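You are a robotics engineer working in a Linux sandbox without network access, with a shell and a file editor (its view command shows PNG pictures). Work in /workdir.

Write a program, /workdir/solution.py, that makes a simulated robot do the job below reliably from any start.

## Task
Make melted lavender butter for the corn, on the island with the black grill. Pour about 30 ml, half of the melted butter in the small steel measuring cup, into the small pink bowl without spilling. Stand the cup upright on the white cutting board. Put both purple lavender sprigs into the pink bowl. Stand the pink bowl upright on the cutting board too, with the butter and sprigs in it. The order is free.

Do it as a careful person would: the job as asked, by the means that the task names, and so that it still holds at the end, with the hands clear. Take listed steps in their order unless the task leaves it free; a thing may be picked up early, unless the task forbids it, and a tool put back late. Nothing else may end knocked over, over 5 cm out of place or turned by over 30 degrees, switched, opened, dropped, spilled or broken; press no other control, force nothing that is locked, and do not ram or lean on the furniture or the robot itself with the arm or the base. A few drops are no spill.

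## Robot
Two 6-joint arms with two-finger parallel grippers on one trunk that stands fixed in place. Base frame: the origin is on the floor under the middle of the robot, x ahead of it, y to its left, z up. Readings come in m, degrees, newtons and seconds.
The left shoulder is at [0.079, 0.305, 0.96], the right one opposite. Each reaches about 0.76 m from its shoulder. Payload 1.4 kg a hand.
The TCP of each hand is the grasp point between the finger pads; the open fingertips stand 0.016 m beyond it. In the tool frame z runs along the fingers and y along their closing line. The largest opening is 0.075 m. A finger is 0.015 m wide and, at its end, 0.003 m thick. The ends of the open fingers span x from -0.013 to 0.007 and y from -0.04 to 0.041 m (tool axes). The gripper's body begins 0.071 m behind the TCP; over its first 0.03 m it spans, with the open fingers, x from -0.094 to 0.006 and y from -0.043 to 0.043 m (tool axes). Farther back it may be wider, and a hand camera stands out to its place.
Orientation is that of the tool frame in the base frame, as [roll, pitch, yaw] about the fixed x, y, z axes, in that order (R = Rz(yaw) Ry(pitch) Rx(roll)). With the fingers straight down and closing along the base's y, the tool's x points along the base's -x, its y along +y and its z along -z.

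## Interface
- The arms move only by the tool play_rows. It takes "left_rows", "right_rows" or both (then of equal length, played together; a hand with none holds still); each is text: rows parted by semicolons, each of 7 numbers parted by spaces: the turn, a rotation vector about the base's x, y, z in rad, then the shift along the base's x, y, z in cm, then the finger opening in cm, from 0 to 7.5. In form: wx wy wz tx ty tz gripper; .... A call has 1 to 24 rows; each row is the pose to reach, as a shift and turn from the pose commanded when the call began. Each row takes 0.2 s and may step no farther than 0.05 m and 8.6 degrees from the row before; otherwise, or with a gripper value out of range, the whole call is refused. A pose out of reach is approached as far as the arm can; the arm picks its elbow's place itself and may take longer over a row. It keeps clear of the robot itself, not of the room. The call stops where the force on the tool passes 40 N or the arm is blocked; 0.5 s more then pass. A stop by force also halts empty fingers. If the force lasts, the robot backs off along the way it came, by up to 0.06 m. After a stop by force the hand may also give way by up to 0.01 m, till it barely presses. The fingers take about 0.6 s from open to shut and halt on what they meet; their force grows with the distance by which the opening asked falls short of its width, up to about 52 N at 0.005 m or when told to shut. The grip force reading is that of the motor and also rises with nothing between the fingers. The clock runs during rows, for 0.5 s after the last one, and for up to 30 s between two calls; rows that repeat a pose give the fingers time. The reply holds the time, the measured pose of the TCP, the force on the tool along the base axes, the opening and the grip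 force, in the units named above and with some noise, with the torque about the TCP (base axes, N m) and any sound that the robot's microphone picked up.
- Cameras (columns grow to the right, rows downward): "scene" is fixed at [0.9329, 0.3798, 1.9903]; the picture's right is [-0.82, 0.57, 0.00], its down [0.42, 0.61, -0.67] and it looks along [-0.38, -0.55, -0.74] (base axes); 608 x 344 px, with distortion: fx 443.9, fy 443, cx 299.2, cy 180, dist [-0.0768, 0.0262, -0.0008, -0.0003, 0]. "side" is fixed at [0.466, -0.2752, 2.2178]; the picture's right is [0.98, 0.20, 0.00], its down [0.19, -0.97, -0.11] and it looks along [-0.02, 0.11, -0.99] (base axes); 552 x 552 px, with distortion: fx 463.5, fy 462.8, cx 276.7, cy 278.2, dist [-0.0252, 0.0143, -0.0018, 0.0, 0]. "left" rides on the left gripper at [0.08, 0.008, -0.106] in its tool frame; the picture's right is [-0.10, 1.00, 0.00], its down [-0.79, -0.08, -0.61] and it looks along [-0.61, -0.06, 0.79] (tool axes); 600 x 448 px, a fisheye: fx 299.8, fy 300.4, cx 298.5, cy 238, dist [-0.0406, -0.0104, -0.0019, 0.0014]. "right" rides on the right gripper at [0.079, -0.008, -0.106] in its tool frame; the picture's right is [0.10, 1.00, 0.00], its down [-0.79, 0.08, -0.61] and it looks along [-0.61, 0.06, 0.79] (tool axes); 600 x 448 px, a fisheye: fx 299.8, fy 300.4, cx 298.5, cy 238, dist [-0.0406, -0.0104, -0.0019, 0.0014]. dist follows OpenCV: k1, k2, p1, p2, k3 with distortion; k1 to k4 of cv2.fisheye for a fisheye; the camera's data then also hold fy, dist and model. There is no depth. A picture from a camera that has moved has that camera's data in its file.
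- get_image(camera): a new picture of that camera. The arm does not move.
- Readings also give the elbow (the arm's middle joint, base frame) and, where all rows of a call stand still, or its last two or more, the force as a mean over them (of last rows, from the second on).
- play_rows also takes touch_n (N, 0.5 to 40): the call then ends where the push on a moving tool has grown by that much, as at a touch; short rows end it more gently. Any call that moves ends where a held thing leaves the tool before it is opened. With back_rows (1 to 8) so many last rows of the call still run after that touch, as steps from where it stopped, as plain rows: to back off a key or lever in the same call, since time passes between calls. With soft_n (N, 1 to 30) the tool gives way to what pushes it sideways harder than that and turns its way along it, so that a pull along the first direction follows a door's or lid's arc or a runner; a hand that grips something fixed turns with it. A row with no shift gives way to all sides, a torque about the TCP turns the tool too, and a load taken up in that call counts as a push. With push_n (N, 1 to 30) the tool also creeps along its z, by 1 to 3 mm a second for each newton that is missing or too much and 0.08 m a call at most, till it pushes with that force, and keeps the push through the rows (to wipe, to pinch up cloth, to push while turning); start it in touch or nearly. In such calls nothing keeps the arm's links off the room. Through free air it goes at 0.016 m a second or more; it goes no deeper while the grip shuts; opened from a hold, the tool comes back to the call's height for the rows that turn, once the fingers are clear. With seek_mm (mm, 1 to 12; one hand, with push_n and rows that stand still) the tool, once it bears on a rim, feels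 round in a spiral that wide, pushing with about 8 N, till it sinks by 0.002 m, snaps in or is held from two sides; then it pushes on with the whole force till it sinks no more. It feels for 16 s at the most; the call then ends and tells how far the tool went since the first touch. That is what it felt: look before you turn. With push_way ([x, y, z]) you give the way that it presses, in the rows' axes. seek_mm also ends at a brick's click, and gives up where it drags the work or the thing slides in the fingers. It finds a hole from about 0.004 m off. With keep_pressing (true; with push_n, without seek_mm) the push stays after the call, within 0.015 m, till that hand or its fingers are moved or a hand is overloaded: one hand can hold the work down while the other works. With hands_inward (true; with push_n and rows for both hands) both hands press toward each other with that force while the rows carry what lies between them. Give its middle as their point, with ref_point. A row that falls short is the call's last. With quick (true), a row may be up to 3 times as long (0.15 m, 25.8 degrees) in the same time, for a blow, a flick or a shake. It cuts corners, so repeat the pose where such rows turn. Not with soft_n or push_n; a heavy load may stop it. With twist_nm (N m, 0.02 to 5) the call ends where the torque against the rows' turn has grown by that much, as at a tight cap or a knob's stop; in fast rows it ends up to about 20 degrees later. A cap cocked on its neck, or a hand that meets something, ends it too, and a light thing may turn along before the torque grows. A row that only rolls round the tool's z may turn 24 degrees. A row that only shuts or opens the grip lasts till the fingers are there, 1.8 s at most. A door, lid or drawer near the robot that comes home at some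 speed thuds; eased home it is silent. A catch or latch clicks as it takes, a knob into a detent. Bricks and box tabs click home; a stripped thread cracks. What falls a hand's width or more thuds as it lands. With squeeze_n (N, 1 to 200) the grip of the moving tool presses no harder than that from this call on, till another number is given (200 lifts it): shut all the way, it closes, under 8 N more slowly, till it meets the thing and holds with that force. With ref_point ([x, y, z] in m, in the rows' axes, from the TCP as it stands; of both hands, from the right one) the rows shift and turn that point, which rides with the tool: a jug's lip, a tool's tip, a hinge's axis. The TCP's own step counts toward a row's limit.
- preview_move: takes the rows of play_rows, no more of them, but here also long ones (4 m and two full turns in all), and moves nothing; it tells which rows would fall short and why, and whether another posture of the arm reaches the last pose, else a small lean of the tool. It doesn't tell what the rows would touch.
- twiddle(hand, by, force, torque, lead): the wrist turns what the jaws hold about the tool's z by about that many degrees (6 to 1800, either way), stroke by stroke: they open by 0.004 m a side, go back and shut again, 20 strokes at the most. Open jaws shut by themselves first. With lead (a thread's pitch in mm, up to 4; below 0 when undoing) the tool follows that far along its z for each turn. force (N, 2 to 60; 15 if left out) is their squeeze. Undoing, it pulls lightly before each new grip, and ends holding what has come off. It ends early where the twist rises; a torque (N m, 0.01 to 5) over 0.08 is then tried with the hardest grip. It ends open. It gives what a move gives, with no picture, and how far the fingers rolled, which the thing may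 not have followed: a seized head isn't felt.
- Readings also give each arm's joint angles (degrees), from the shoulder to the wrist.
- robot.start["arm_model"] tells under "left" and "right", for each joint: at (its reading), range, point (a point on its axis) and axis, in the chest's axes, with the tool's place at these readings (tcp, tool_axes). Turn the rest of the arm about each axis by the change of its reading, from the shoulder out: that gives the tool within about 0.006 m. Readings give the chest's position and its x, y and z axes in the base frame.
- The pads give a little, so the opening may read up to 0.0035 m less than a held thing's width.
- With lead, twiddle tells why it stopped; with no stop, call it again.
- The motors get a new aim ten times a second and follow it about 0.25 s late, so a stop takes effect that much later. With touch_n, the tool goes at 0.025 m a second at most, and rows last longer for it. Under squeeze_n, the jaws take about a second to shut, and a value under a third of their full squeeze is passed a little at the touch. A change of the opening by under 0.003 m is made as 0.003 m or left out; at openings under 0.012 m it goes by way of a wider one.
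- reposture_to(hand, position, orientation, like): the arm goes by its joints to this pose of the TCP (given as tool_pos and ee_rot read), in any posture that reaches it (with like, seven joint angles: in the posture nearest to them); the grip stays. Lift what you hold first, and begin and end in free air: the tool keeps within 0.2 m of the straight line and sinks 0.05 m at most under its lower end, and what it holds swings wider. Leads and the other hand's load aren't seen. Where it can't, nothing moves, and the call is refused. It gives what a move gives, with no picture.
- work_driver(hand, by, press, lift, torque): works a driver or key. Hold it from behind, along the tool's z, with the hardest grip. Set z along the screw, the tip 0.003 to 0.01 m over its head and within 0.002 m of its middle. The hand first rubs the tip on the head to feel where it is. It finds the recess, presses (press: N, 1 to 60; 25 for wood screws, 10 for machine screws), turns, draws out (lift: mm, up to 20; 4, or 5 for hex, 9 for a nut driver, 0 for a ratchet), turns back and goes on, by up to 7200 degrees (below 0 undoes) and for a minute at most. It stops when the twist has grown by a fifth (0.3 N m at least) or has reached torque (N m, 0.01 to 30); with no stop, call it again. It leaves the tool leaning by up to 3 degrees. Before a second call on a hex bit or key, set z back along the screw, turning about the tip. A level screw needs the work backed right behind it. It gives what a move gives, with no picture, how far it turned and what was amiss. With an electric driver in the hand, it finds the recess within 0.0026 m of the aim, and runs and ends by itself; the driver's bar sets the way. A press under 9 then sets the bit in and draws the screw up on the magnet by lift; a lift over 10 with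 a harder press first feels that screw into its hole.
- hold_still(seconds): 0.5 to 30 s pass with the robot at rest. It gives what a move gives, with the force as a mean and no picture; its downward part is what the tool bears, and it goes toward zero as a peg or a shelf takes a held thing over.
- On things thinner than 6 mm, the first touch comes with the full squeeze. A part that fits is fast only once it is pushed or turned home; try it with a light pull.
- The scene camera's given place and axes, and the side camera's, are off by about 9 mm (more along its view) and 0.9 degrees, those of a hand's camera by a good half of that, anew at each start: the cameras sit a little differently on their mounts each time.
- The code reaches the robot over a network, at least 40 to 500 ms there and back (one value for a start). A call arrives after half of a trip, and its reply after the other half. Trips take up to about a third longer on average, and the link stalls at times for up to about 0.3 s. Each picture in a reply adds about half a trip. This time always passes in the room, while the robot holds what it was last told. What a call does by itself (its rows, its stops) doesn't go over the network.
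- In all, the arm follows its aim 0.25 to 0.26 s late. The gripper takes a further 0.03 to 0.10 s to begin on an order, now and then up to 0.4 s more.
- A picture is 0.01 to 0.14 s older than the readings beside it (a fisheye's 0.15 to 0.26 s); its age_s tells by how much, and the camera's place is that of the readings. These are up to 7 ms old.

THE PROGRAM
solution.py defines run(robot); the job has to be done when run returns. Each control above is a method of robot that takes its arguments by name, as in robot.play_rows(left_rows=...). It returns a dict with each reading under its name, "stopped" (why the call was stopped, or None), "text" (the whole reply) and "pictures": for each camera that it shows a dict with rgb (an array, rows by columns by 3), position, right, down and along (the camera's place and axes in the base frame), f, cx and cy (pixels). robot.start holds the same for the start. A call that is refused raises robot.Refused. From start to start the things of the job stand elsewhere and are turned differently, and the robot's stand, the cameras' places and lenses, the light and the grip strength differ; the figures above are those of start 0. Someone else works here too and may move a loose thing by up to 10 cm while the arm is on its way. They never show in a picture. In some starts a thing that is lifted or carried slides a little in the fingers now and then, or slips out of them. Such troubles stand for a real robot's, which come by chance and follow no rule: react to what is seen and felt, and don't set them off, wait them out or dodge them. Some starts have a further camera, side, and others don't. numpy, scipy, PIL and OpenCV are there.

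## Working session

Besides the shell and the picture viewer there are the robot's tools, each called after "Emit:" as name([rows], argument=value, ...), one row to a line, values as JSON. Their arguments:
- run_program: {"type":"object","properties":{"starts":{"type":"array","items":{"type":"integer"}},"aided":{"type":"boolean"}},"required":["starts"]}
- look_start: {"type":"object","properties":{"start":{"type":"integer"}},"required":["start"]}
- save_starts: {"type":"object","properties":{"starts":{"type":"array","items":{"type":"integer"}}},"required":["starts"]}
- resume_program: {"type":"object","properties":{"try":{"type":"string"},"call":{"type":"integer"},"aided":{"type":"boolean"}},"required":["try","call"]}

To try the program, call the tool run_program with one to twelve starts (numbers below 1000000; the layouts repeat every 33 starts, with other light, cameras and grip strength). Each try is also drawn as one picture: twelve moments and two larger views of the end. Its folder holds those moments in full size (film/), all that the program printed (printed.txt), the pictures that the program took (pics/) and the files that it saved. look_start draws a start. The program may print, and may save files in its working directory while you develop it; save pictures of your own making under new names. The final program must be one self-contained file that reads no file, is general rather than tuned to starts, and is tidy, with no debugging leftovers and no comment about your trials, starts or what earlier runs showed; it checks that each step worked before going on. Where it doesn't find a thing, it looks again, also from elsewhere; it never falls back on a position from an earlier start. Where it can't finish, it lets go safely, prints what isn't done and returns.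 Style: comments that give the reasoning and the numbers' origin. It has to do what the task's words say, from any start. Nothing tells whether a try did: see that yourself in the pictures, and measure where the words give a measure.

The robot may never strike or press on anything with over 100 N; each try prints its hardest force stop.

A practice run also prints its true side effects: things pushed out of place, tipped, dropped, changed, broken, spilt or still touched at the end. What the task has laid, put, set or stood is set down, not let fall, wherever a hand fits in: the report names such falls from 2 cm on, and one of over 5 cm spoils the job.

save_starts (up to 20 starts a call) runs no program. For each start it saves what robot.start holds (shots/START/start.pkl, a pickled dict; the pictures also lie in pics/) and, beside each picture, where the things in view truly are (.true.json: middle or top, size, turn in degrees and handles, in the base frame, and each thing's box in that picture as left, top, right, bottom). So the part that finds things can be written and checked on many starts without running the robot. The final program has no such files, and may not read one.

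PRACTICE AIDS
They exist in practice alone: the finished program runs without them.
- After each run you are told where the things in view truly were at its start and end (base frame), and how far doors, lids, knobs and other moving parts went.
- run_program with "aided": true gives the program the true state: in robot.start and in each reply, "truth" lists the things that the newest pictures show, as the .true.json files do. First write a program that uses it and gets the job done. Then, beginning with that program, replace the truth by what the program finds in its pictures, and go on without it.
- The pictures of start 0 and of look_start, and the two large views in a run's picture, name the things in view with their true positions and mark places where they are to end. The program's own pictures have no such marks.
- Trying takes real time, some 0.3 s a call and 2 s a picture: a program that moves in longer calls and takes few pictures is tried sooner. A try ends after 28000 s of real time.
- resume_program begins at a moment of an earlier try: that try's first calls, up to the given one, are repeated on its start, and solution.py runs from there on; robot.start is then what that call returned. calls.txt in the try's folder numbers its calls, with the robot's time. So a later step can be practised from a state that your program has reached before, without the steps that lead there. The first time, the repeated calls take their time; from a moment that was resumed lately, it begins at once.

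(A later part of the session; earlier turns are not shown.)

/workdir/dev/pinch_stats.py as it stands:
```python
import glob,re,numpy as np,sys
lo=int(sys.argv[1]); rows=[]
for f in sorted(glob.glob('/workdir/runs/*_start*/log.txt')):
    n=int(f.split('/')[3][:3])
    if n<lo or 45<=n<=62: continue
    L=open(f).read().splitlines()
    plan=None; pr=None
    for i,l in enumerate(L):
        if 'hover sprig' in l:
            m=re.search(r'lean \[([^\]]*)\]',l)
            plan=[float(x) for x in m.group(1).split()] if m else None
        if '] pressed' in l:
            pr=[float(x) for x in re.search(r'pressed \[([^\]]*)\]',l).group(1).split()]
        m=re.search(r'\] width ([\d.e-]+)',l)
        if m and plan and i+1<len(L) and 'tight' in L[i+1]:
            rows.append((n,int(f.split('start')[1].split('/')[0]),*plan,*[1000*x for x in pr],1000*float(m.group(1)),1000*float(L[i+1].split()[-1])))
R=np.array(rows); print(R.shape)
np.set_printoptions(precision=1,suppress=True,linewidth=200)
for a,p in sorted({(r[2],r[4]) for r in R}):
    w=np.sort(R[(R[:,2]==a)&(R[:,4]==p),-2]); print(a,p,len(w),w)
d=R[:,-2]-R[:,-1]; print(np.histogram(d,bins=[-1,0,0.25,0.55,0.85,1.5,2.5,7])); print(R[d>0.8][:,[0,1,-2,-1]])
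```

```bash
cd /workdir; ls runs | tail -15; python3 dev/pinch_stats.py 80 | tail -40; wc -l src/*
```

```text
077_start440
078_start440
079_start440
080_start452
080_start453
080_start454
080_start455
080_start456
080_start457
080_start458
080_start459
080_start460
080_start461
080_start462
080_start463
(24, 11)
-8.0 -20.0 1 [6.1]
-7.0 10.0 1 [5.5]
-7.0 20.0 4 [5.3 5.3 5.7 5.9]
-6.0 30.0 2 [6.  6.1]
-5.0 -10.0 1 [6.2]
-5.0 40.0 2 [0. 5.]
5.0 40.0 2 [6.5 6.7]
6.0 30.0 4 [5.3 6.1 6.1 6.4]
7.0 10.0 1 [6.7]
7.0 20.0 3 [4.7 5.5 6.5]
7.0 40.0 1 [5.9]
17.0 -20.0 1 [5.8]
17.0 40.0 1 [5.3]
(array([ 0, 24,  0,  0,  0,  0,  0]), array([-1. ,  0. ,  0.2,  0.6,  0.8,  1.5,  2.5,  7. ]))
[]
   225 src/p1_geometry.py
    95 src/p2_world.py
   247 src/p3_arm.py
   159 src/p4a_view.py
   350 src/p4b_find.py
   138 src/p4c_eye.py
   262 src/p5_plans.py
   824 src/p6_job.py
  2300 total
```

```bash
cd /workdir; cat runs/080_start461/printed.txt | tail -30; wc -l runs/080_start461/log.txt; cut -c1-220 runs/080_start461/log.txt | tail -90
```

```text
Could not put the sprigs into the bowl yet: the fingers hold nothing.
Could not put the sprigs into the bowl yet: the hand does not get at the sprig.
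Could not put the sprigs into the bowl yet: the hand does not get at the sprig.
Could not put the sprigs into the bowl yet: the hand does not get at the sprig.
Could not put the sprigs into the bowl yet: the hand does not get at the sprig.
Not done: put the sprigs into the bowl.
79 runs/080_start461/log.txt
[40s cpu 15 v7] calib True [-0.0808 -0.2535  0.5587  0.2582  0.8189 -4.7995] [-0.0002 -0.003   0.0087  0.2359 -0.0925 -0.3763] True 14
[81s cpu 39 v11] world [ 0.714   0.4083 -1.    ] [0.544  0.9464 2.    ] [array([0.522 , 0.2003, 0.04  , 1.05  ]), array([0.626 , 0.0643, 0.065 , 1.05  ])] {'bowl': (array([0.4831, 0.6146, 0.92  ]), 0.0), 'cup': (array([0
[81s cpu 39 v11] STEP pour
[110s cpu 40 v12] hover cup [-0.0021  0.0023 -0.001 ] 0.0
[114s cpu 41 v13] low look cup True [0. 0. 0.] 0.0
[114s cpu 41 v13] grasp -135.0 0.0093
[119s cpu 41 v13] at grasp [-0.0005  0.      0.0001]
[120s cpu 41 v13] force 53.7 width 0.0062
[124s cpu 41 v13] miss [-0.0052 -0.0044 -0.0142] 3.2466 []
[125s cpu 41 v13] lifted [-0.0036  0.0061  1.     -0.0002 -0.001   0.0293] 0.006
[129s cpu 41 v13] pour 0.0147 75 -45
[138s cpu 42 v14] aim [0.     0.0013 0.0012]
[147s cpu 42 v15] meter 41.7 42.0 pool 0.0 poured 0.016 e -0.6144 [ 0.001  -0.0011 -0.0003] 0.006
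[153s cpu 42 v16] meter 44.2 43.8 pool 0.0 poured 0.0477 e -1.2929 [ 0.0013 -0.0016 -0.0006] 0.006
[159s cpu 42 v17] meter 46.7 47.0 pool 0.0 poured 0.1234 e -2.5915 [ 0.0009 -0.0011 -0.0004] 0.006
[165s cpu 43 v18] pool 34 [ 0.0141 -0.0013  0.0082] 0.0009
[165s cpu 43 v18] meter 49.2 48.9 pool 1.6772 poured 1.3297 e -2.9809 [ 0.0004 -0.0002 -0.0007] 0.006
[171s cpu 43 v19] pool 43 [ 0.0295  0.0006 -0.0008] 0.0001
[171s cpu 43 v19] meter 51.7 51.7 pool 9.3668 poured 8.6155 e -1.4992 [-0.0027  0.0007  0.0014] 0.006
[177s cpu 43 v20] pool 38 [ 0.0319  0.0005 -0.001 ] 0.0002
[177s cpu 43 v20] meter 54.2 54.2 pool 14.5021 poured 14.2449 e -1.4522 [-0.0029  0.0005  0.0007] 0.006
[183s cpu 43 v21] pool 40 [ 0.0332 -0.0011  0.0006] 0.0002
[183s cpu 43 v21] meter 56.7 56.5 pool 18.8246 poured 19.2749 e -1.5182 [ 0.0008 -0.0008 -0.0012] 0.006
[189s cpu 43 v22] pool 38 [ 0.0342 -0.001  -0.0001] 0.0002
[189s cpu 43 v22] meter 59.2 59.4 pool 22.6367 poured 23.8305 e -1.6459 [-0.0007 -0.0001 -0.001 ] 0.006
[195s cpu 44 v23] pool 40 [ 0.0357 -0.0006  0.0005] 0.0002
[195s cpu 44 v23] meter 61.7 61.6 pool 28.5019 poured 28.1776 e -1.6238 [-0.     -0.0005 -0.0011] 0.006
[201s cpu 44 v24] pool 39 [ 0.0363 -0.0008  0.0004] 0.0002
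[201s cpu 44 v24] meter 62.3 62.2 pool 30.2971 poured 29.3245 e -1.5388 [-0.     -0.0005 -0.0016] 0.006
[208s cpu 44 v24] place cup 0.0128 [0.6814 0.2589] 0.105
[226s cpu 45 v24] stood [ 0.0158 -0.0149  0.9998 -0.0029  0.0036  0.0023] 0.006
[229s cpu 45 v24] miss [-0.0001 -0.0001  0.0143] 1.7817 []
[239s cpu 46 v26] pool 72 [ 0.0403 -0.0004  0.0001] 0.0003
[239s cpu 46 v26] poured 29.3245 47.106
[239s cpu 46 v26] STEP move_sprig
[243s cpu 47 v27] hover sprig [-0.0016 -0.0032  0.    ] 4.0 0.0179 along skew pitch lean [-5.  0. 40. -0.] None
[248s cpu 48 v28] low look sprig True [-0.003   0.0024  0.    ] 0.0
[254s cpu 48 v28] pressed [-0.0049 -0.0043  0.0085]
[257s cpu 48 v28] rest 0.9411 [-0.6, 2.3, 5.3]
[260s cpu 48 v28] eased 0.9409 [-1.8, -4.4, -0.5]
[262s cpu 48 v28] width 0.0
[262s cpu 48 v28] tight 0.0
[262s cpu 48 v28] TROUBLE the fingers hold nothing
[275s cpu 49 v30] STEP move_sprig
[282s cpu 50 v31] hover sprig [-0.0787 -0.0173  0.    ] 8.0 -0.0244 along skew pitch lean [-5.  0. 40. -0.] None
[291s cpu 51 v32] hover sprig [-0.0054 -0.0034  0.    ] 0.0 0.0163 along skew pitch lean [-7.  0. 10.  8.] None
[296s cpu 52 v33] low look sprig True [-0.0021  0.0009  0.    ] 0.0
[304s cpu 52 v33] pressed [-0.0014 -0.0008  0.0047]
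[307s cpu 52 v33] rest 0.9406 [1.7, 2.0, 5.0]
[310s cpu 52 v33] eased 0.9411 [-1.6, -2.6, -1.9]
[313s cpu 52 v33] width 0.0055
[313s cpu 52 v33] tight 0.0055
[313s cpu 52 v33] draw [0. 0. 0.]
[318s cpu 53 v33] over 0.0927
[319s cpu 53 v34] release 0.018 0.0055
[333s cpu 53 v35] lines [0.9916 0.1755]
[333s cpu 53 v35] STEP move_sprig
[333s cpu 54 v35] TROUBLE the hand does not get at the sprig
[346s cpu 55 v37] STEP move_bowl
[353s cpu 56 v38] hover bowl [-0.0015 -0.0007  0.0002] 0.0
[356s cpu 56 v39] low look bowl True [0. 0. 0.] 0.0
[356s cpu 56 v39] grasp -105.0 0.0148
[362s cpu 56 v39] at grasp [ 0.0014 -0.0009  0.0024]
[364s cpu 56 v39] force 53.6 width 0.0058
[367s cpu 56 v39] miss [-0.0075 -0.0072 -0.0249] 5.1032 []
[370s cpu 56 v39] lifted [ 0.0037  0.0037  1.      0.0017 -0.0003  0.0277] 0.0058
[370s cpu 56 v39] place bowl 0.0145 [0.6385 0.3797] 0.075
[375s cpu 56 v39] miss [-0.0052  0.0104  0.0058] 2.6493 []
[384s cpu 56 v39] stood [-0.0046 -0.0302  0.9995  0.0008  0.0025 -0.0033] 0.0058
[388s cpu 56 v39] miss [0.0016 0.0007 0.012 ] 2.0242 []
[393s cpu 57 v40] STEP move_sprig
[393s cpu 57 v40] TROUBLE the hand does not get at the sprig
[404s cpu 58 v42] STEP move_sprig
[404s cpu 58 v42] TROUBLE the hand does not get at the sprig
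[414s cpu 59 v44] STEP move_sprig
[414s cpu 60 v44] TROUBLE the hand does not get at the sprig
[425s cpu 61 v46] STEP inspect
[448s cpu 64 v51] lines [0.9966 0.3523]
[448s cpu 64 v51] inspect [ 0.718   0.4083 -1.    ] {'cup': (array([0.6837, 0.2616, 0.9261]), 0.108), 'bowl': (array([0.6463, 0.3821, 0.9208]), 0.079)}
```

```bash
cd /workdir; ls runs/080_start461 runs/080_start461/film runs/080_start461/pics | head -120; sed -n 2p runs/080_start461/log.txt
```

```text
runs/080_start461:
calls.txt
film
film.png
log.txt
my_v000.pkl
my_v001.pkl
my_v002.pkl
my_v003.pkl
my_v004.pkl
my_v005.pkl
my_v006.pkl
my_v007.pkl
my_v008.pkl
my_v009.pkl
my_v010.pkl
my_v011.pkl
my_v012.pkl
my_v013.pkl
my_v014.pkl
my_v015.pkl
my_v016.pkl
my_v017.pkl
my_v018.pkl
my_v019.pkl
my_v020.pkl
my_v021.pkl
my_v022.pkl
my_v023.pkl
my_v024.pkl
my_v025.pkl
my_v026.pkl
my_v027.pkl
my_v028.pkl
my_v029.pkl
my_v030.pkl
my_v031.pkl
my_v032.pkl
my_v033.pkl
my_v034.pkl
my_v035.pkl
my_v036.pkl
my_v037.pkl
my_v038.pkl
my_v039.pkl
my_v040.pkl
my_v041.pkl
my_v042.pkl
my_v043.pkl
my_v044.pkl
my_v045.pkl
my_v046.pkl
my_v047.pkl
my_v048.pkl
my_v049.pkl
my_v050.pkl
pics
printed.txt
solution.py

runs/080_start461/film:
00_0s.png
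01_18s.png
02_54s.png
03_75s.png
04_115s.png
05_152s.png
06_179s.png
07_225s.png
08_264s.png
09_313s.png
10_396s.png
11_448s.png

runs/080_start461/pics:
000_left.json
000_left.png
000_right.json
000_right.png
000_scene.json
000_scene.png
000_side.json
000_side.png
004_left.json
004_left.png
008_left.json
008_left.png
011_left.json
011_left.png
017_left.json
017_left.png
020_left.json
020_left.png
024_left.json
024_left.png
028_left.json
028_left.png
032_left.json
032_left.png
038_left.json
038_left.png
041_left.json
041_left.png
047_left.json
047_left.png
051_left.json
051_left.png
054_left.json
054_left.png
068_left.json
068_left.png
073_left.json
073_left.png
078_left.json
078_left.png
082_left.json
082_left.png
087_left.json
087_left.png
092_left.json
[81s cpu 39 v11] world [ 0.714   0.4083 -1.    ] [0.544  0.9464 2.    ] [array([0.522 , 0.2003, 0.04  , 1.05  ]), array([0.626 , 0.0643, 0.065 , 1.05  ])] {'bowl': (array([0.4831, 0.6146, 0.92  ]), 0.0), 'cup': (array([0.4283, 0.4684, 0.92  ]), -56.0)} [(array([0.3408, 0.6208, 0.924 ]), -44.00000000000002), (array([0.3281, 0.7025, 0.924 ]), -172.0)]
```

```bash
cd /workdir; grep -n "def \|^class " src/p6_job.py src/p5_plans.py
```

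```text
src/p6_job.py:9:def first_glance(robot, world):
src/p6_job.py:36:def bowl_from_afar(view):
src/p6_job.py:47:def surround(place, radius, height):
src/p6_job.py:52:class Scout:
src/p6_job.py:55:    def __init__(self, eye):
src/p6_job.py:60:    def tour(self, wanted, distances, count=1, anew=False):
src/p6_job.py:71:    def survey(self):
src/p6_job.py:107:    def calibrate(self, views):
src/p6_job.py:138:    def find_fixtures(self, views):
src/p6_job.py:150:    def find_board_again(self, views):
src/p6_job.py:155:    def spot(self, vessel, view, within=0.13, passing=False):
src/p6_job.py:195:    def search(self, where, radius, height):
src/p6_job.py:202:    def locate(self, vessel):
src/p6_job.py:210:    def loose_sprigs(self, views, near, within):
src/p6_job.py:223:    def note_sprigs(self, found):
src/p6_job.py:226:    def spot_sprigs(self, view, within):
src/p6_job.py:240:    def sweep(self, count, needed=0.0):
src/p6_job.py:254:    def locate_sprig(self):
src/p6_job.py:263:    def into_bowl(self, count):
src/p6_job.py:287:def butter_in_bowl(view, foot):
src/p6_job.py:293:class Gauge:
src/p6_job.py:300:    def __init__(self, before):
src/p6_job.py:305:    def likelihood(misses):
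src/p6_job.py:309:    def amounts(self, tilt):
src/p6_job.py:312:    def note(self, tilt, pool):
src/p6_job.py:318:    def poured(self, tilt):
src/p6_job.py:321:    def next_tilt(self, tilt):
src/p6_job.py:333:class Job:
src/p6_job.py:334:    def __init__(self, robot):
src/p6_job.py:341:    def prepare(self):
src/p6_job.py:354:    def on_board(self, vessel):
src/p6_job.py:358:    def left_to_do(self):
src/p6_job.py:367:    def work(self):
src/p6_job.py:389:    def stays(self, vessel, pose):
src/p6_job.py:393:    def approach(self, vessel, grasp, trust):
src/p6_job.py:424:    def come_over(self, vessel, choose):
src/p6_job.py:436:    def take(self, vessel, choose):
src/p6_job.py:456:    def carry(self, goal):
src/p6_job.py:461:    def stand(self, place):
src/p6_job.py:475:    def release(self):
src/p6_job.py:488:    def place_worth(self, vessel, load, keep_free=None):
src/p6_job.py:491:    def stand_on_board(self, keep_free=None):
src/p6_job.py:504:    def bowl_grasp(self):
src/p6_job.py:505:        def dislike(around):
src/p6_job.py:511:    def bowl_spots(self):
src/p6_job.py:524:    def move_bowl(self):
src/p6_job.py:528:    def move_cup(self):
src/p6_job.py:536:    def pour(self):
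src/p6_job.py:539:        def worth_of(load, needed):
src/p6_job.py:557:    def aim_cup(self):
src/p6_job.py:580:    def watch_pool(self, bowl):
src/p6_job.py:589:    def meter(self, spout, towards):
src/p6_job.py:594:        def tip(to, pace):
src/p6_job.py:620:    def sprig_plan(self):
src/p6_job.py:633:    def come_over_sprig(self):
src/p6_job.py:668:    def move_sprig(self):
src/p6_job.py:712:    def lay_sprig(self):
src/p6_job.py:750:    def return_sprig(self):
src/p6_job.py:759:    def bowl_shows(self, count):
src/p6_job.py:762:    def check_sprigs(self):
src/p6_job.py:773:    def inspect(self):
src/p6_job.py:784:    def attempt(self, action, *arguments):
src/p6_job.py:792:    def recover(self):
src/p6_job.py:815:def run(robot):
src/p5_plans.py:18:class Vessel:
src/p5_plans.py:25:    def __init__(self, name, rim, balls, pinch, hover, droop, foot):
src/p5_plans.py:29:    def grasps(self, around, pitch, facing):
src/p5_plans.py:39:    def above(self, grasp, height):
src/p5_plans.py:44:    def load(self, grasp):
src/p5_plans.py:54:def grasp_room(arm, vessel, grasps):
src/p5_plans.py:61:def pouring_pose(bowl, spout, towards, tilt):
src/p5_plans.py:71:def best_pour(eye, load):
src/p5_plans.py:99:def board_places(arm, vessel, load, keep_free=None):
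src/p5_plans.py:125:def best_grasp(arm, vessel, worth_of, dislike):
src/p5_plans.py:147:def sprig_grasps(along, skew, pitch, lean, facing):
src/p5_plans.py:157:def over_sprig(arm, tools, share=1.0):
src/p5_plans.py:164:def sprig_room(eye, sprig, grasps, opening):
src/p5_plans.py:173:def held_sprig(grasp):
src/p5_plans.py:180:def best_sprig_grasp(eye, sprig, others):
src/p5_plans.py:203:def best_rake(eye, sprig, others):
src/p5_plans.py:233:def clear_of_bowl(arm, tool):
src/p5_plans.py:245:def best_release(arm, held, others, start):
```

View /workdir/runs/080_start461/film.png

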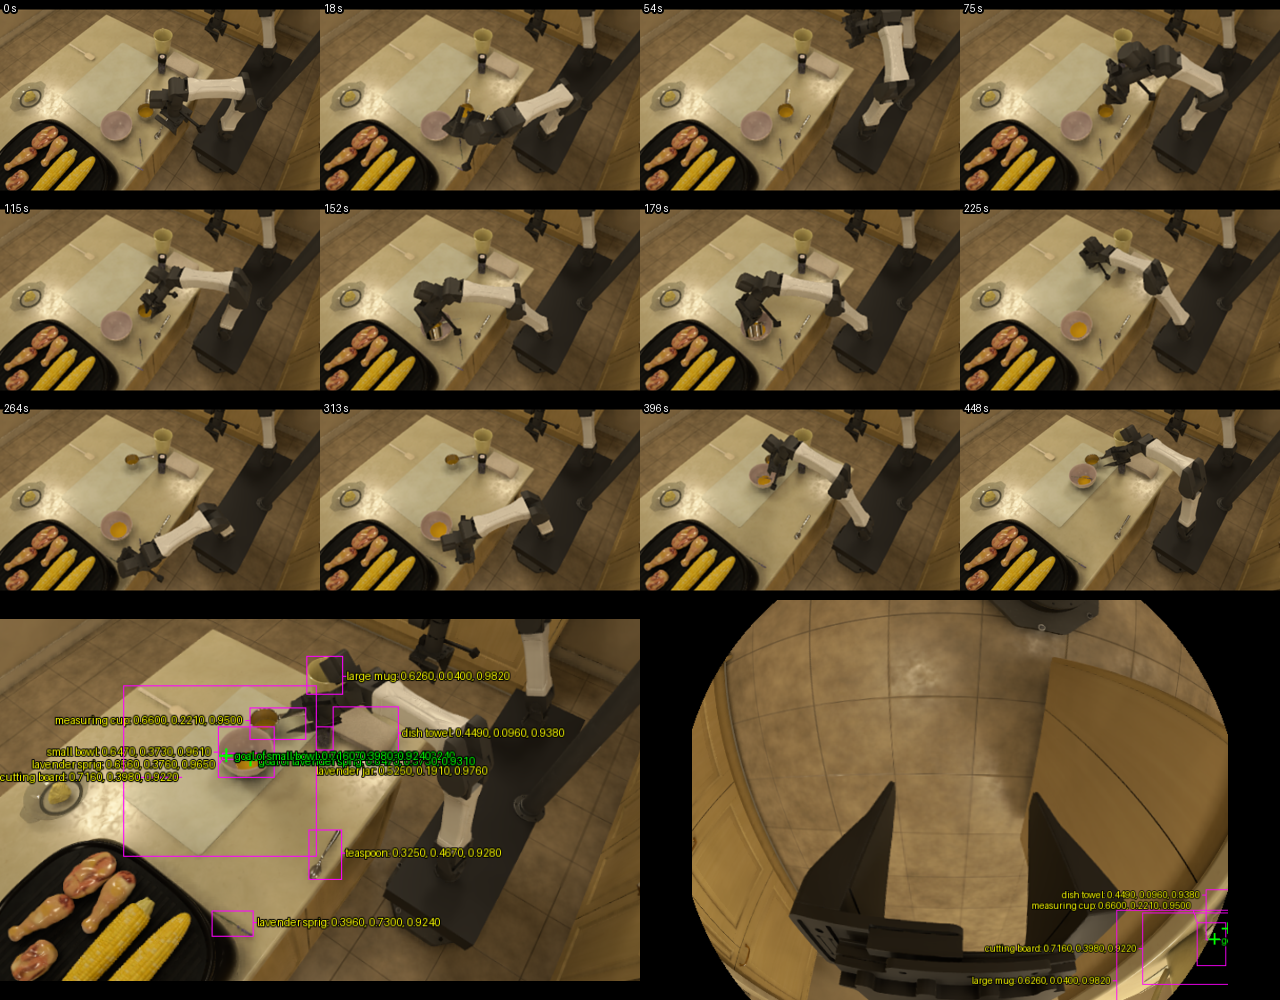

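```bash
cd /workdir; sed -n 140,262p src/p5_plans.py; sed -n 615,824p src/p6_job.py
```

```text
        best = max(best, (worth, grasps[k]), key=lambda plan: plan[0])
    arm.world.at[vessel.name] = pose
    if best[0] < -0.02:
        raise Trouble(f"no grasp on the {vessel.name} will do")
    return best[1]


def sprig_grasps(along, skew, pitch, lean, facing):
    """Poses of the tool, in a sprig's frame, whose lowest corner is level with its underside."""
    poses = turn("x", lean) @ turn("z", facing) @ turn("y", -pitch) @ FINGERS_DOWN
    corners = apply(poses, [(-0.008, 0, FINGERTIP), (0.007, 0, FINGERTIP)])
    lowest = np.take_along_axis(corners, corners[..., 2].argmin(-1)[..., None, None], -2)[..., 0, :]
    tip = np.where(np.abs(pitch)[..., None] < 8, corners.mean(-2), lowest)
    return (shift(along) @ turn("z", skew)
            @ shift(-tip[..., 0], -tip[..., 1], -0.004 - lowest[..., 2]) @ poses)


def over_sprig(arm, tools, share=1.0):
    """Poses on the way up from a sprig; far out it leans back, since the arm reaches less high."""
    out = tools[..., :2, 3] - shoulder(arm.side)[:2]
    back = out * (np.clip(length(out) - 0.45, 0, 0.04) / length(out))[..., None]
    return shift(-share * back[..., 0], -share * back[..., 1], share * SPRIG_HOVER) @ tools


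def sprig_room(eye, sprig, grasps, opening):
    """The room on the way down to a sprig, and how much of the sprig is in sight from above."""
    arm = eye.arm
    tools = np.stack([over_sprig(arm, sprig @ grasps, share) for share in (0, 0.35, 1)], -3)
    room = arm.room(arm.solve(tools), opening, tips_touch=("top",)).min(-1)
    seen = eye.sight(opening)(tools[..., 2, :, :], apply(sprig, SPRIG_BALLS[1:, :3]))
    return room, seen.mean(-1)


def held_sprig(grasp):
    """A sprig as it lies in the fingers, which turn it square to themselves as they shut."""
    along = apply(grasp, [(0, 0, FINGERTIP)])[0, 0]
    skew = wrap(2 * heading(grasp[:2, 1]) - 180) / 2
    return Load(inverse(grasp) @ shift(along) @ turn("z", skew) @ shift(-along), SPRIG_BALLS)


def best_sprig_grasp(eye, sprig, others):
    """Worth and pose of the best grasp on a sprig, with no pull; or None.

    The hand may pitch along the sprig, but hardly lean across it: with one fingertip on the
    worktop, the other would then pass over a stem that is only 6 mm high.
    """
    choices = grid((-0.012, 0, 0.012, 0.024), np.arange(-30, 31, 15), np.arange(-40, 41, 10),
                   (-8, -4, 0, 4, 8), (0, 180))
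    # At a steep pitch the fingers' slanting edges lie low, and must not cross the sprig.
    along, skew, pitch, lean, facing = (a[(choices[1] == 0) | (choices[2] <= 20)] for a in choices)
    grasps = sprig_grasps(along, skew, pitch, lean, facing)
    room, seen = sprig_room(eye, sprig, grasps, SPRIG_OPENING)
    tips = apply(sprig @ grasps, fingertips(SPRIG_OPENING))
    room = np.minimum(room, from_sprigs(tips, others).min(1))
    worth = (np.minimum(room, 0.012) + 0.008 * seen - 0.0005 * np.abs(lean) - 0.1 * np.abs(along)
             - 0.0002 * np.abs(skew) - 0.00005 * np.abs(pitch - 10)
             + eye.arm.random.uniform(0, 0.001, len(room)))
    for k in [k for k in np.argsort(-worth) if room[k] > 0.005][:20]:
        if best_release(eye.arm, held_sprig(grasps[k]).pose, [], sprig @ grasps[k])[0] > 0.006:
            return worth[k], grasps[k], None
    return None


def best_rake(eye, sprig, others):
    """Worth, pose and pull with which the shut fingers bring a sprig into the open; or None.

    Caught in its middle it comes along; caught nearer to one end it also swings round.
    """
    world, plans = eye.arm.world, []
    pitch, lean, facing = grid(np.arange(-40, 41, 10), np.arange(-40, 41, 5), (0, 180))
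    for along, towards in zip(*grid((0, -0.03, 0.03), (65, 90, 115, -65, -90, -115))):
        pull = np.r_[direction(towards), 0] * (0.04 if along else 0.07)
        # Friction resists its turning as if it all lay 33 mm from the middle.
        swing = np.degrees(along * pull[1] / (along**2 + 0.033**2))
        after = sprig @ shift(*pull) @ shift(along) @ turn("z", swing) @ shift(-along)
        grasps = shift(y=-0.015 * np.sign(towards)) @ sprig_grasps(along, 0, pitch, lean, facing)
        ends = apply(sprig, [(along, -0.015 * np.sign(towards), 0), pull + [along, 0, 0]])
        if (min(ends[:, 0].min() - 0.012, after[0, 3] - 0.028) < world.edge
                or world.distance(apply(after, SPRIG_BALLS[:, :3]), ("top",)).min() < 0.01):
            continue
        room, seen = sprig_room(eye, sprig, grasps, 0)
        room = np.minimum(room, sprig_room(eye, sprig @ shift(*pull), grasps, 0)[0])
        worth = (np.minimum(room, 0.012) + 0.006 * seen - 0.0002 * np.abs(lean)
                 - 0.0001 * np.abs(pitch) + eye.arm.random.uniform(0, 0.001, len(room)))
        best = np.argmax(worth - (room < 0.003))
        if room[best] >= 0.003 and (then := best_sprig_grasp(eye, after, [])) is not None:
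            # It should not shove the other sprig, which may lie close to the edge.
            swept = apply(blend(sprig, after, np.linspace(0, 1, 8)), SPRIG_BALLS[:, :3])
            plans.append((worth[best] + then[0] + min(from_sprigs(swept, others).min(), 0.012)
                          - 0.0001 * abs(abs(towards) - 90) - 0.1 * abs(along), grasps[best], pull))
    return max(plans, key=lambda plan: plan[0], default=None)


def clear_of_bowl(arm, tool):
    """The pose near that of the tool in which the held sprig lies clear of the bowl's belly."""
    far, towards = grid(np.arange(0, 0.101, 0.01), np.arange(-180, 180, 15))
    pulls = far[:, None] * direction(towards)
    tools = shift(pulls[:, 0], pulls[:, 1], np.minimum(far, 0.004)) @ tool
    points = apply(tools @ arm.load.pose, SPRIG_BALLS[:, :3])
    clear = length(points[..., :2] - arm.world.at["bowl"][:2, 3]).min(1) - BOWL_RADIUS
    room = np.minimum(arm.room(arm.solve(tools), None, arm.load, ("top",), ("top",)),
                      points[:, len(SPRIG_BALLS) // 2, 0] - arm.world.edge - 0.01)
    return tools[np.argmax(np.minimum(clear, 0.015) + 2 * np.minimum(room, 0.003) - 0.05 * far)]


def best_release(arm, held, others, start):
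    """Room and pose of the tool that lay a sprig so held across the bowl, beside the others.

    Other things being equal, it turns little from the pose start.
    """
    bowl = arm.world.at["bowl"]
    yaw, slant, roll = grid(np.arange(-180, 180, 15), np.arange(-30, 31, 15),
                            np.arange(-40, 41, 10))
    # The bowl is half a ball, in which a sprig comes to rest 34 mm from the middle of the rim.
    tools = (bowl @ shift(z=BOWL_HEIGHT) @ turn("z", yaw) @ turn("y", slant)
             @ shift(z=-0.027 + 0.005 * len(others)) @ turn("x", roll) @ inverse(held))
    q = arm.solve(shift(z=np.array([0, 0.02, 0.04])) @ tools[:, None])
    room = np.minimum(arm.room(q, 0.016).min(1), 0.018)
    # Head to tail, the sprigs can be told apart, and leave most of the rim free for the fingers.
    worth = room - sum(0.00003 * np.abs(wrap(yaw - other + 180)) for other in others)
    best = np.argmax(worth - 0.00003 * np.abs(roll) - 0.00015 * np.abs(slant)
                     - 0.00002 * angle_between(tools, start))
    return room[best], tools[best]
                tip(TILTS[0], (0.01, 3.5))
        # Let the last drop fall while the lip is still over the bowl.
        arm.wait(2)

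    # -- sprigs ------------------------------------------------------------------------------
    def sprig_plan(self):
        """Puts first a sprig that can be taken; gives the grasp, and the pull if it is a rake."""
        sprigs = self.world.sprigs
        # A pinch snaps a sprig round, which can flick one that lies close by. So the one nearer
        # to the island's edge goes first: what it hits flies inward.
        sprigs.sort(key=lambda pose: pose[0, 3])
        for best in (best_sprig_grasp, best_rake):
            for _ in sprigs:
                if (plan := best(self.eye, sprigs[0], sprigs[1:])) is not None:
                    return plan[1:]
                sprigs.reverse()
        raise Trouble("the hand does not get at the sprig")

    def come_over_sprig(self):
        """Brings the fingers over a sprig as it lies now; gives the plan, or None for no sprig."""
        arm, world, scout = self.arm, self.world, self.scout
        for count in range(TRIES):
            if not world.sprigs and not scout.locate_sprig():
                return None
            grasp, pull = self.sprig_plan()
            planned = world.sprigs[0]
            hover = arm.solve(over_sprig(arm, planned @ grasp))
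            arm.opening = SPRIG_OPENING if pull is None else 0
            arm.go(hover)
            view = self.eye.look()
            scout.spot(BOWL, view, passing=True)
            if not scout.spot_sprigs(view, 0.13):
                debug('not seen from hover')
                if not scout.locate_sprig():
                    return None
                arm.go(hover)
            sprig = world.sprigs[0]
            room = sprig_room(self.eye, sprig, grasp, arm.opening)[0]
            debug('hover sprig', (inverse(planned) @ sprig)[:3, 3], angle_between(planned, sprig), room, 'along skew pitch lean', np.r_[1000 * apply(grasp, [(0, 0, 0.016)])[0, 0], wrap(2 * heading(grasp[:2, 1]) - 180) / 2, -np.degrees(np.arcsin(grasp[2, :2]))].round(), pull)
            if length((sprig - planned)[:2, 3]) > 2 * MOVED or room <= 0:
                continue
            # From low down the fingers hide some or all of it, so that look only counts for a move.
            arm.slide(over_sprig(arm, sprig @ grasp, 0.35), 0.01, 1, STEADY)
            seen = scout.spot_sprigs(self.eye.look(), 0.13)
            debug('low look sprig', world.sprigs[0] is not sprig, (inverse(sprig) @ world.sprigs[0])[:3, 3], angle_between(sprig, world.sprigs[0]))
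            # Along the sprig, a look tells its place only half as well as across it.
            moved = length((inverse(sprig) @ world.sprigs[0])[:2, 3] * [0.5, 1]) > MOVED
            if (seen or count > 0) and not moved:
                world.sprigs[0] = sprig
                return grasp, pull
            arm.rise(0.05)
        raise Trouble("the sprig does not stay in its place")

    def move_sprig(self):
        arm, world = self.arm, self.world
        if (plan := self.come_over_sprig()) is None:
            # One that slipped out of the fingers may have fallen into the bowl.
            if not self.bowl_shows(len(world.laid) + 1):
                raise Trouble("no loose sprig was found")
            world.laid.append(0)
            return
        (grasp, pull), sprig = plan, world.sprigs[0]
        tool = sprig @ grasp
        arm.slide(shift(z=0.018) @ tool, 0.0015)
        if not arm.press(tool[2, 3] - 0.012):
            raise Trouble("the fingers do not meet the worktop")
        debug('pressed', (inverse(sprig) @ arm.pose @ inverse(grasp))[:3, 3])
        if pull is not None:
            steps = np.outer(sprig[:3, :3] @ pull, np.linspace(0, 1, 15)[1:])
            arm.play(np.eye(4), shift(*steps), push_n=3, push_way=[0, 0, -1])
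            debug('raked', (inverse(sprig) @ arm.pose @ inverse(grasp))[:3, 3])
            arm.rise(SPRIG_HOVER)
            world.sprigs[0] = sprig @ shift(*pull)
            self.scout.locate_sprig()
            debug('now at', (inverse(sprig) @ world.sprigs[0])[:3, 3], angle_between(sprig, world.sprigs[0]))
            return
        # A leaning hand rests on one fingertip, which lifts as it closes: so press in between.
        arm.grip(0.013)
        arm.press(tool[2, 3] - 0.012)
        debug('rest', arm.pose[2, 3], arm.reply[arm.name + "_ft_force"])
        # The full squeeze, which comes under 6 mm, can break a sprig, and it is hardly thicker.
        # So the fingers shut gently: slowly, as they do under 8 N, and not dragging on the top.
        arm.ease_off()
        debug('eased', arm.pose[2, 3], arm.reply[arm.name + "_ft_force"])
        arm.grip(0, 6)
        debug('width', arm.width)
        debug('tight', arm.width)
        arm.load = held_sprig(grasp)
        arm.check_load()
        debug('draw', (clear_of_bowl(arm, arm.pose) - arm.pose)[:3, 3])
        # An end that lies under the bowl would tip it over on the way up.
        self.pinch = clear_of_bowl(arm, arm.pose)
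        arm.slide(self.pinch, 0.004, 2)
        arm.rise(SPRIG_HOVER)
        self.lay_sprig()
        self.check_sprigs()

    def lay_sprig(self):
        arm, world, trust = self.arm, self.world, False
        for _ in range(TRIES):
            bowl = world.at["bowl"]
            room, tool = best_release(arm, arm.load.pose, world.laid, arm.pose)
            if room < 0:
                raise Trouble("the hand does not get into the bowl")
            # It is carried just over the rim, so that it would not fall far if it slipped.
            over = tool @ arm.load.pose
            over[2, 3] = bowl[2, 3] + BOWL_HEIGHT + 0.013
            try:
                way = arm.way_with_load(over)
            except Trouble:
                # A big turn may only be possible joint by joint.
                way = arm.way_to(arm.solve(over @ inverse(arm.load.pose)))
            arm.follow(way)
            debug('over', (arm.pose @ arm.load.pose)[2, 3] - TOP)
            view = self.eye.look()
            seen = self.scout.spot(BOWL, view) is not None or BOWL_RIM.is_at(view, bowl[:3, 3])
            if not (seen or trust):
                debug('bowl not seen under sprig')
                # The camera may be level with the rim: then a look from elsewhere has to do.
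                self.scout.locate(BOWL)
                trust = True
            elif self.stays(BOWL, bowl):
                break
            debug('hover bowl', (world.at["bowl"] - bowl)[:3, 3])
        else:
            raise Trouble("the bowl does not stay in its place")
        debug('release', room, arm.width)
        tool = world.at["bowl"] @ inverse(bowl) @ tool
        arm.slide(shift(z=0.025) @ tool, 0.003, 2)
        arm.slide(tool, tries=2)
        world.laid.append(heading((arm.pose @ arm.load.pose)[:2, 0]))
        world.sprigs.pop(0)
        self.release()
        arm.rise(0.06)

    def return_sprig(self):
        """Takes the held sprig down to where it lay, or beside that if the bowl is there now."""
        arm = self.arm
        tool = clear_of_bowl(arm, self.pinch)
        arm.go(arm.solve(over_sprig(arm, tool)))
        arm.slide(shift(z=0.012) @ tool, 0.004, 2, STEADY)
        self.world.sprigs[0] = tool @ arm.load.pose

    # -- checking and recovering -------------------------------------------------------------
    def bowl_shows(self, count):
        return any(sprigs_in_bowl(*sighting) >= count for sighting in self.scout.into_bowl(3))

    def check_sprigs(self):
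        """Tells whether the bowl shows all sprigs that were laid into it."""
        count = len(self.world.laid)
        if count == 0 or self.bowl_shows(count):
            return True
        # One sprig may hide the other, so it counts as missing only if it is clearly seen outside.
        if self.scout.sweep(3 - count, 0.42):
            self.world.laid.pop()
            raise Trouble("a sprig lies outside the bowl")
        return False

    def inspect(self):
        """Looks at everything once more; what is amiss then counts as not done."""
        world, scout = self.world, self.scout
        middle = (world.at["bowl"] + world.at["cup"])[:2, 3] / 2
        scout.find_board_again(scout.tour(surround(middle, 0.2, 0), (0.3, 0.55), 2))
        scout.locate(CUP)
        scout.locate(BOWL)
        if not self.check_sprigs():
            print("Not sure: a sprig that was laid is seen neither in the bowl nor outside it.")
        debug('inspect', world.board, {k: (v[:3, 3], inside_board(v[:3, 3], world.board).round(3)) for k, v in world.at.items()})

    def attempt(self, action, *arguments):
        """Does one thing of a recovery, whose other things have to follow in any case."""
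        try:
            action(*arguments)
        except self.troubles as trouble:
            print(f"While recovering: {trouble}.")
            debug('TROUBLE in recovery', trouble)

    def recover(self):
        """Stands down what the hand still holds, takes the hand up, and looks what has moved."""
        arm = self.arm
        if self.held is not None:
            vessel, origin = self.held
            # A vessel goes back if it has only just been lifted, or is to be taken again:
            # at its old place the hand is known to get at it.
            back = (length((arm.pose @ arm.load.pose - origin)[:2, 3]) < 0.03
                    or vessel is CUP and self.pour in self.left_to_do())
            ways = (lambda: self.stand(origin), self.stand_on_board)
            for way in ways if back else ways[::-1]:
                if self.held is not None and arm.width > EMPTY:
                    self.attempt(way)
        elif arm.load is not None and arm.width > EMPTY:
            self.attempt(self.return_sprig)
        if arm.load is not None and arm.width > EMPTY:
            self.attempt(arm.press, TOP)
        self.attempt(self.release)
        self.attempt(arm.rise, max(TOP + 0.13 - arm.pose[2, 3], 0.02))
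        for vessel in (BOWL, CUP):
            self.attempt(self.scout.locate, vessel)


def run(robot):
    job = Job(robot)
    try:
        job.prepare()
    except job.troubles as trouble:
        print(f"Cannot begin: {trouble}.")
    else:
        job.work()
    for name in job.left_to_do().values():
        print(f"Not done: {name}.")
```

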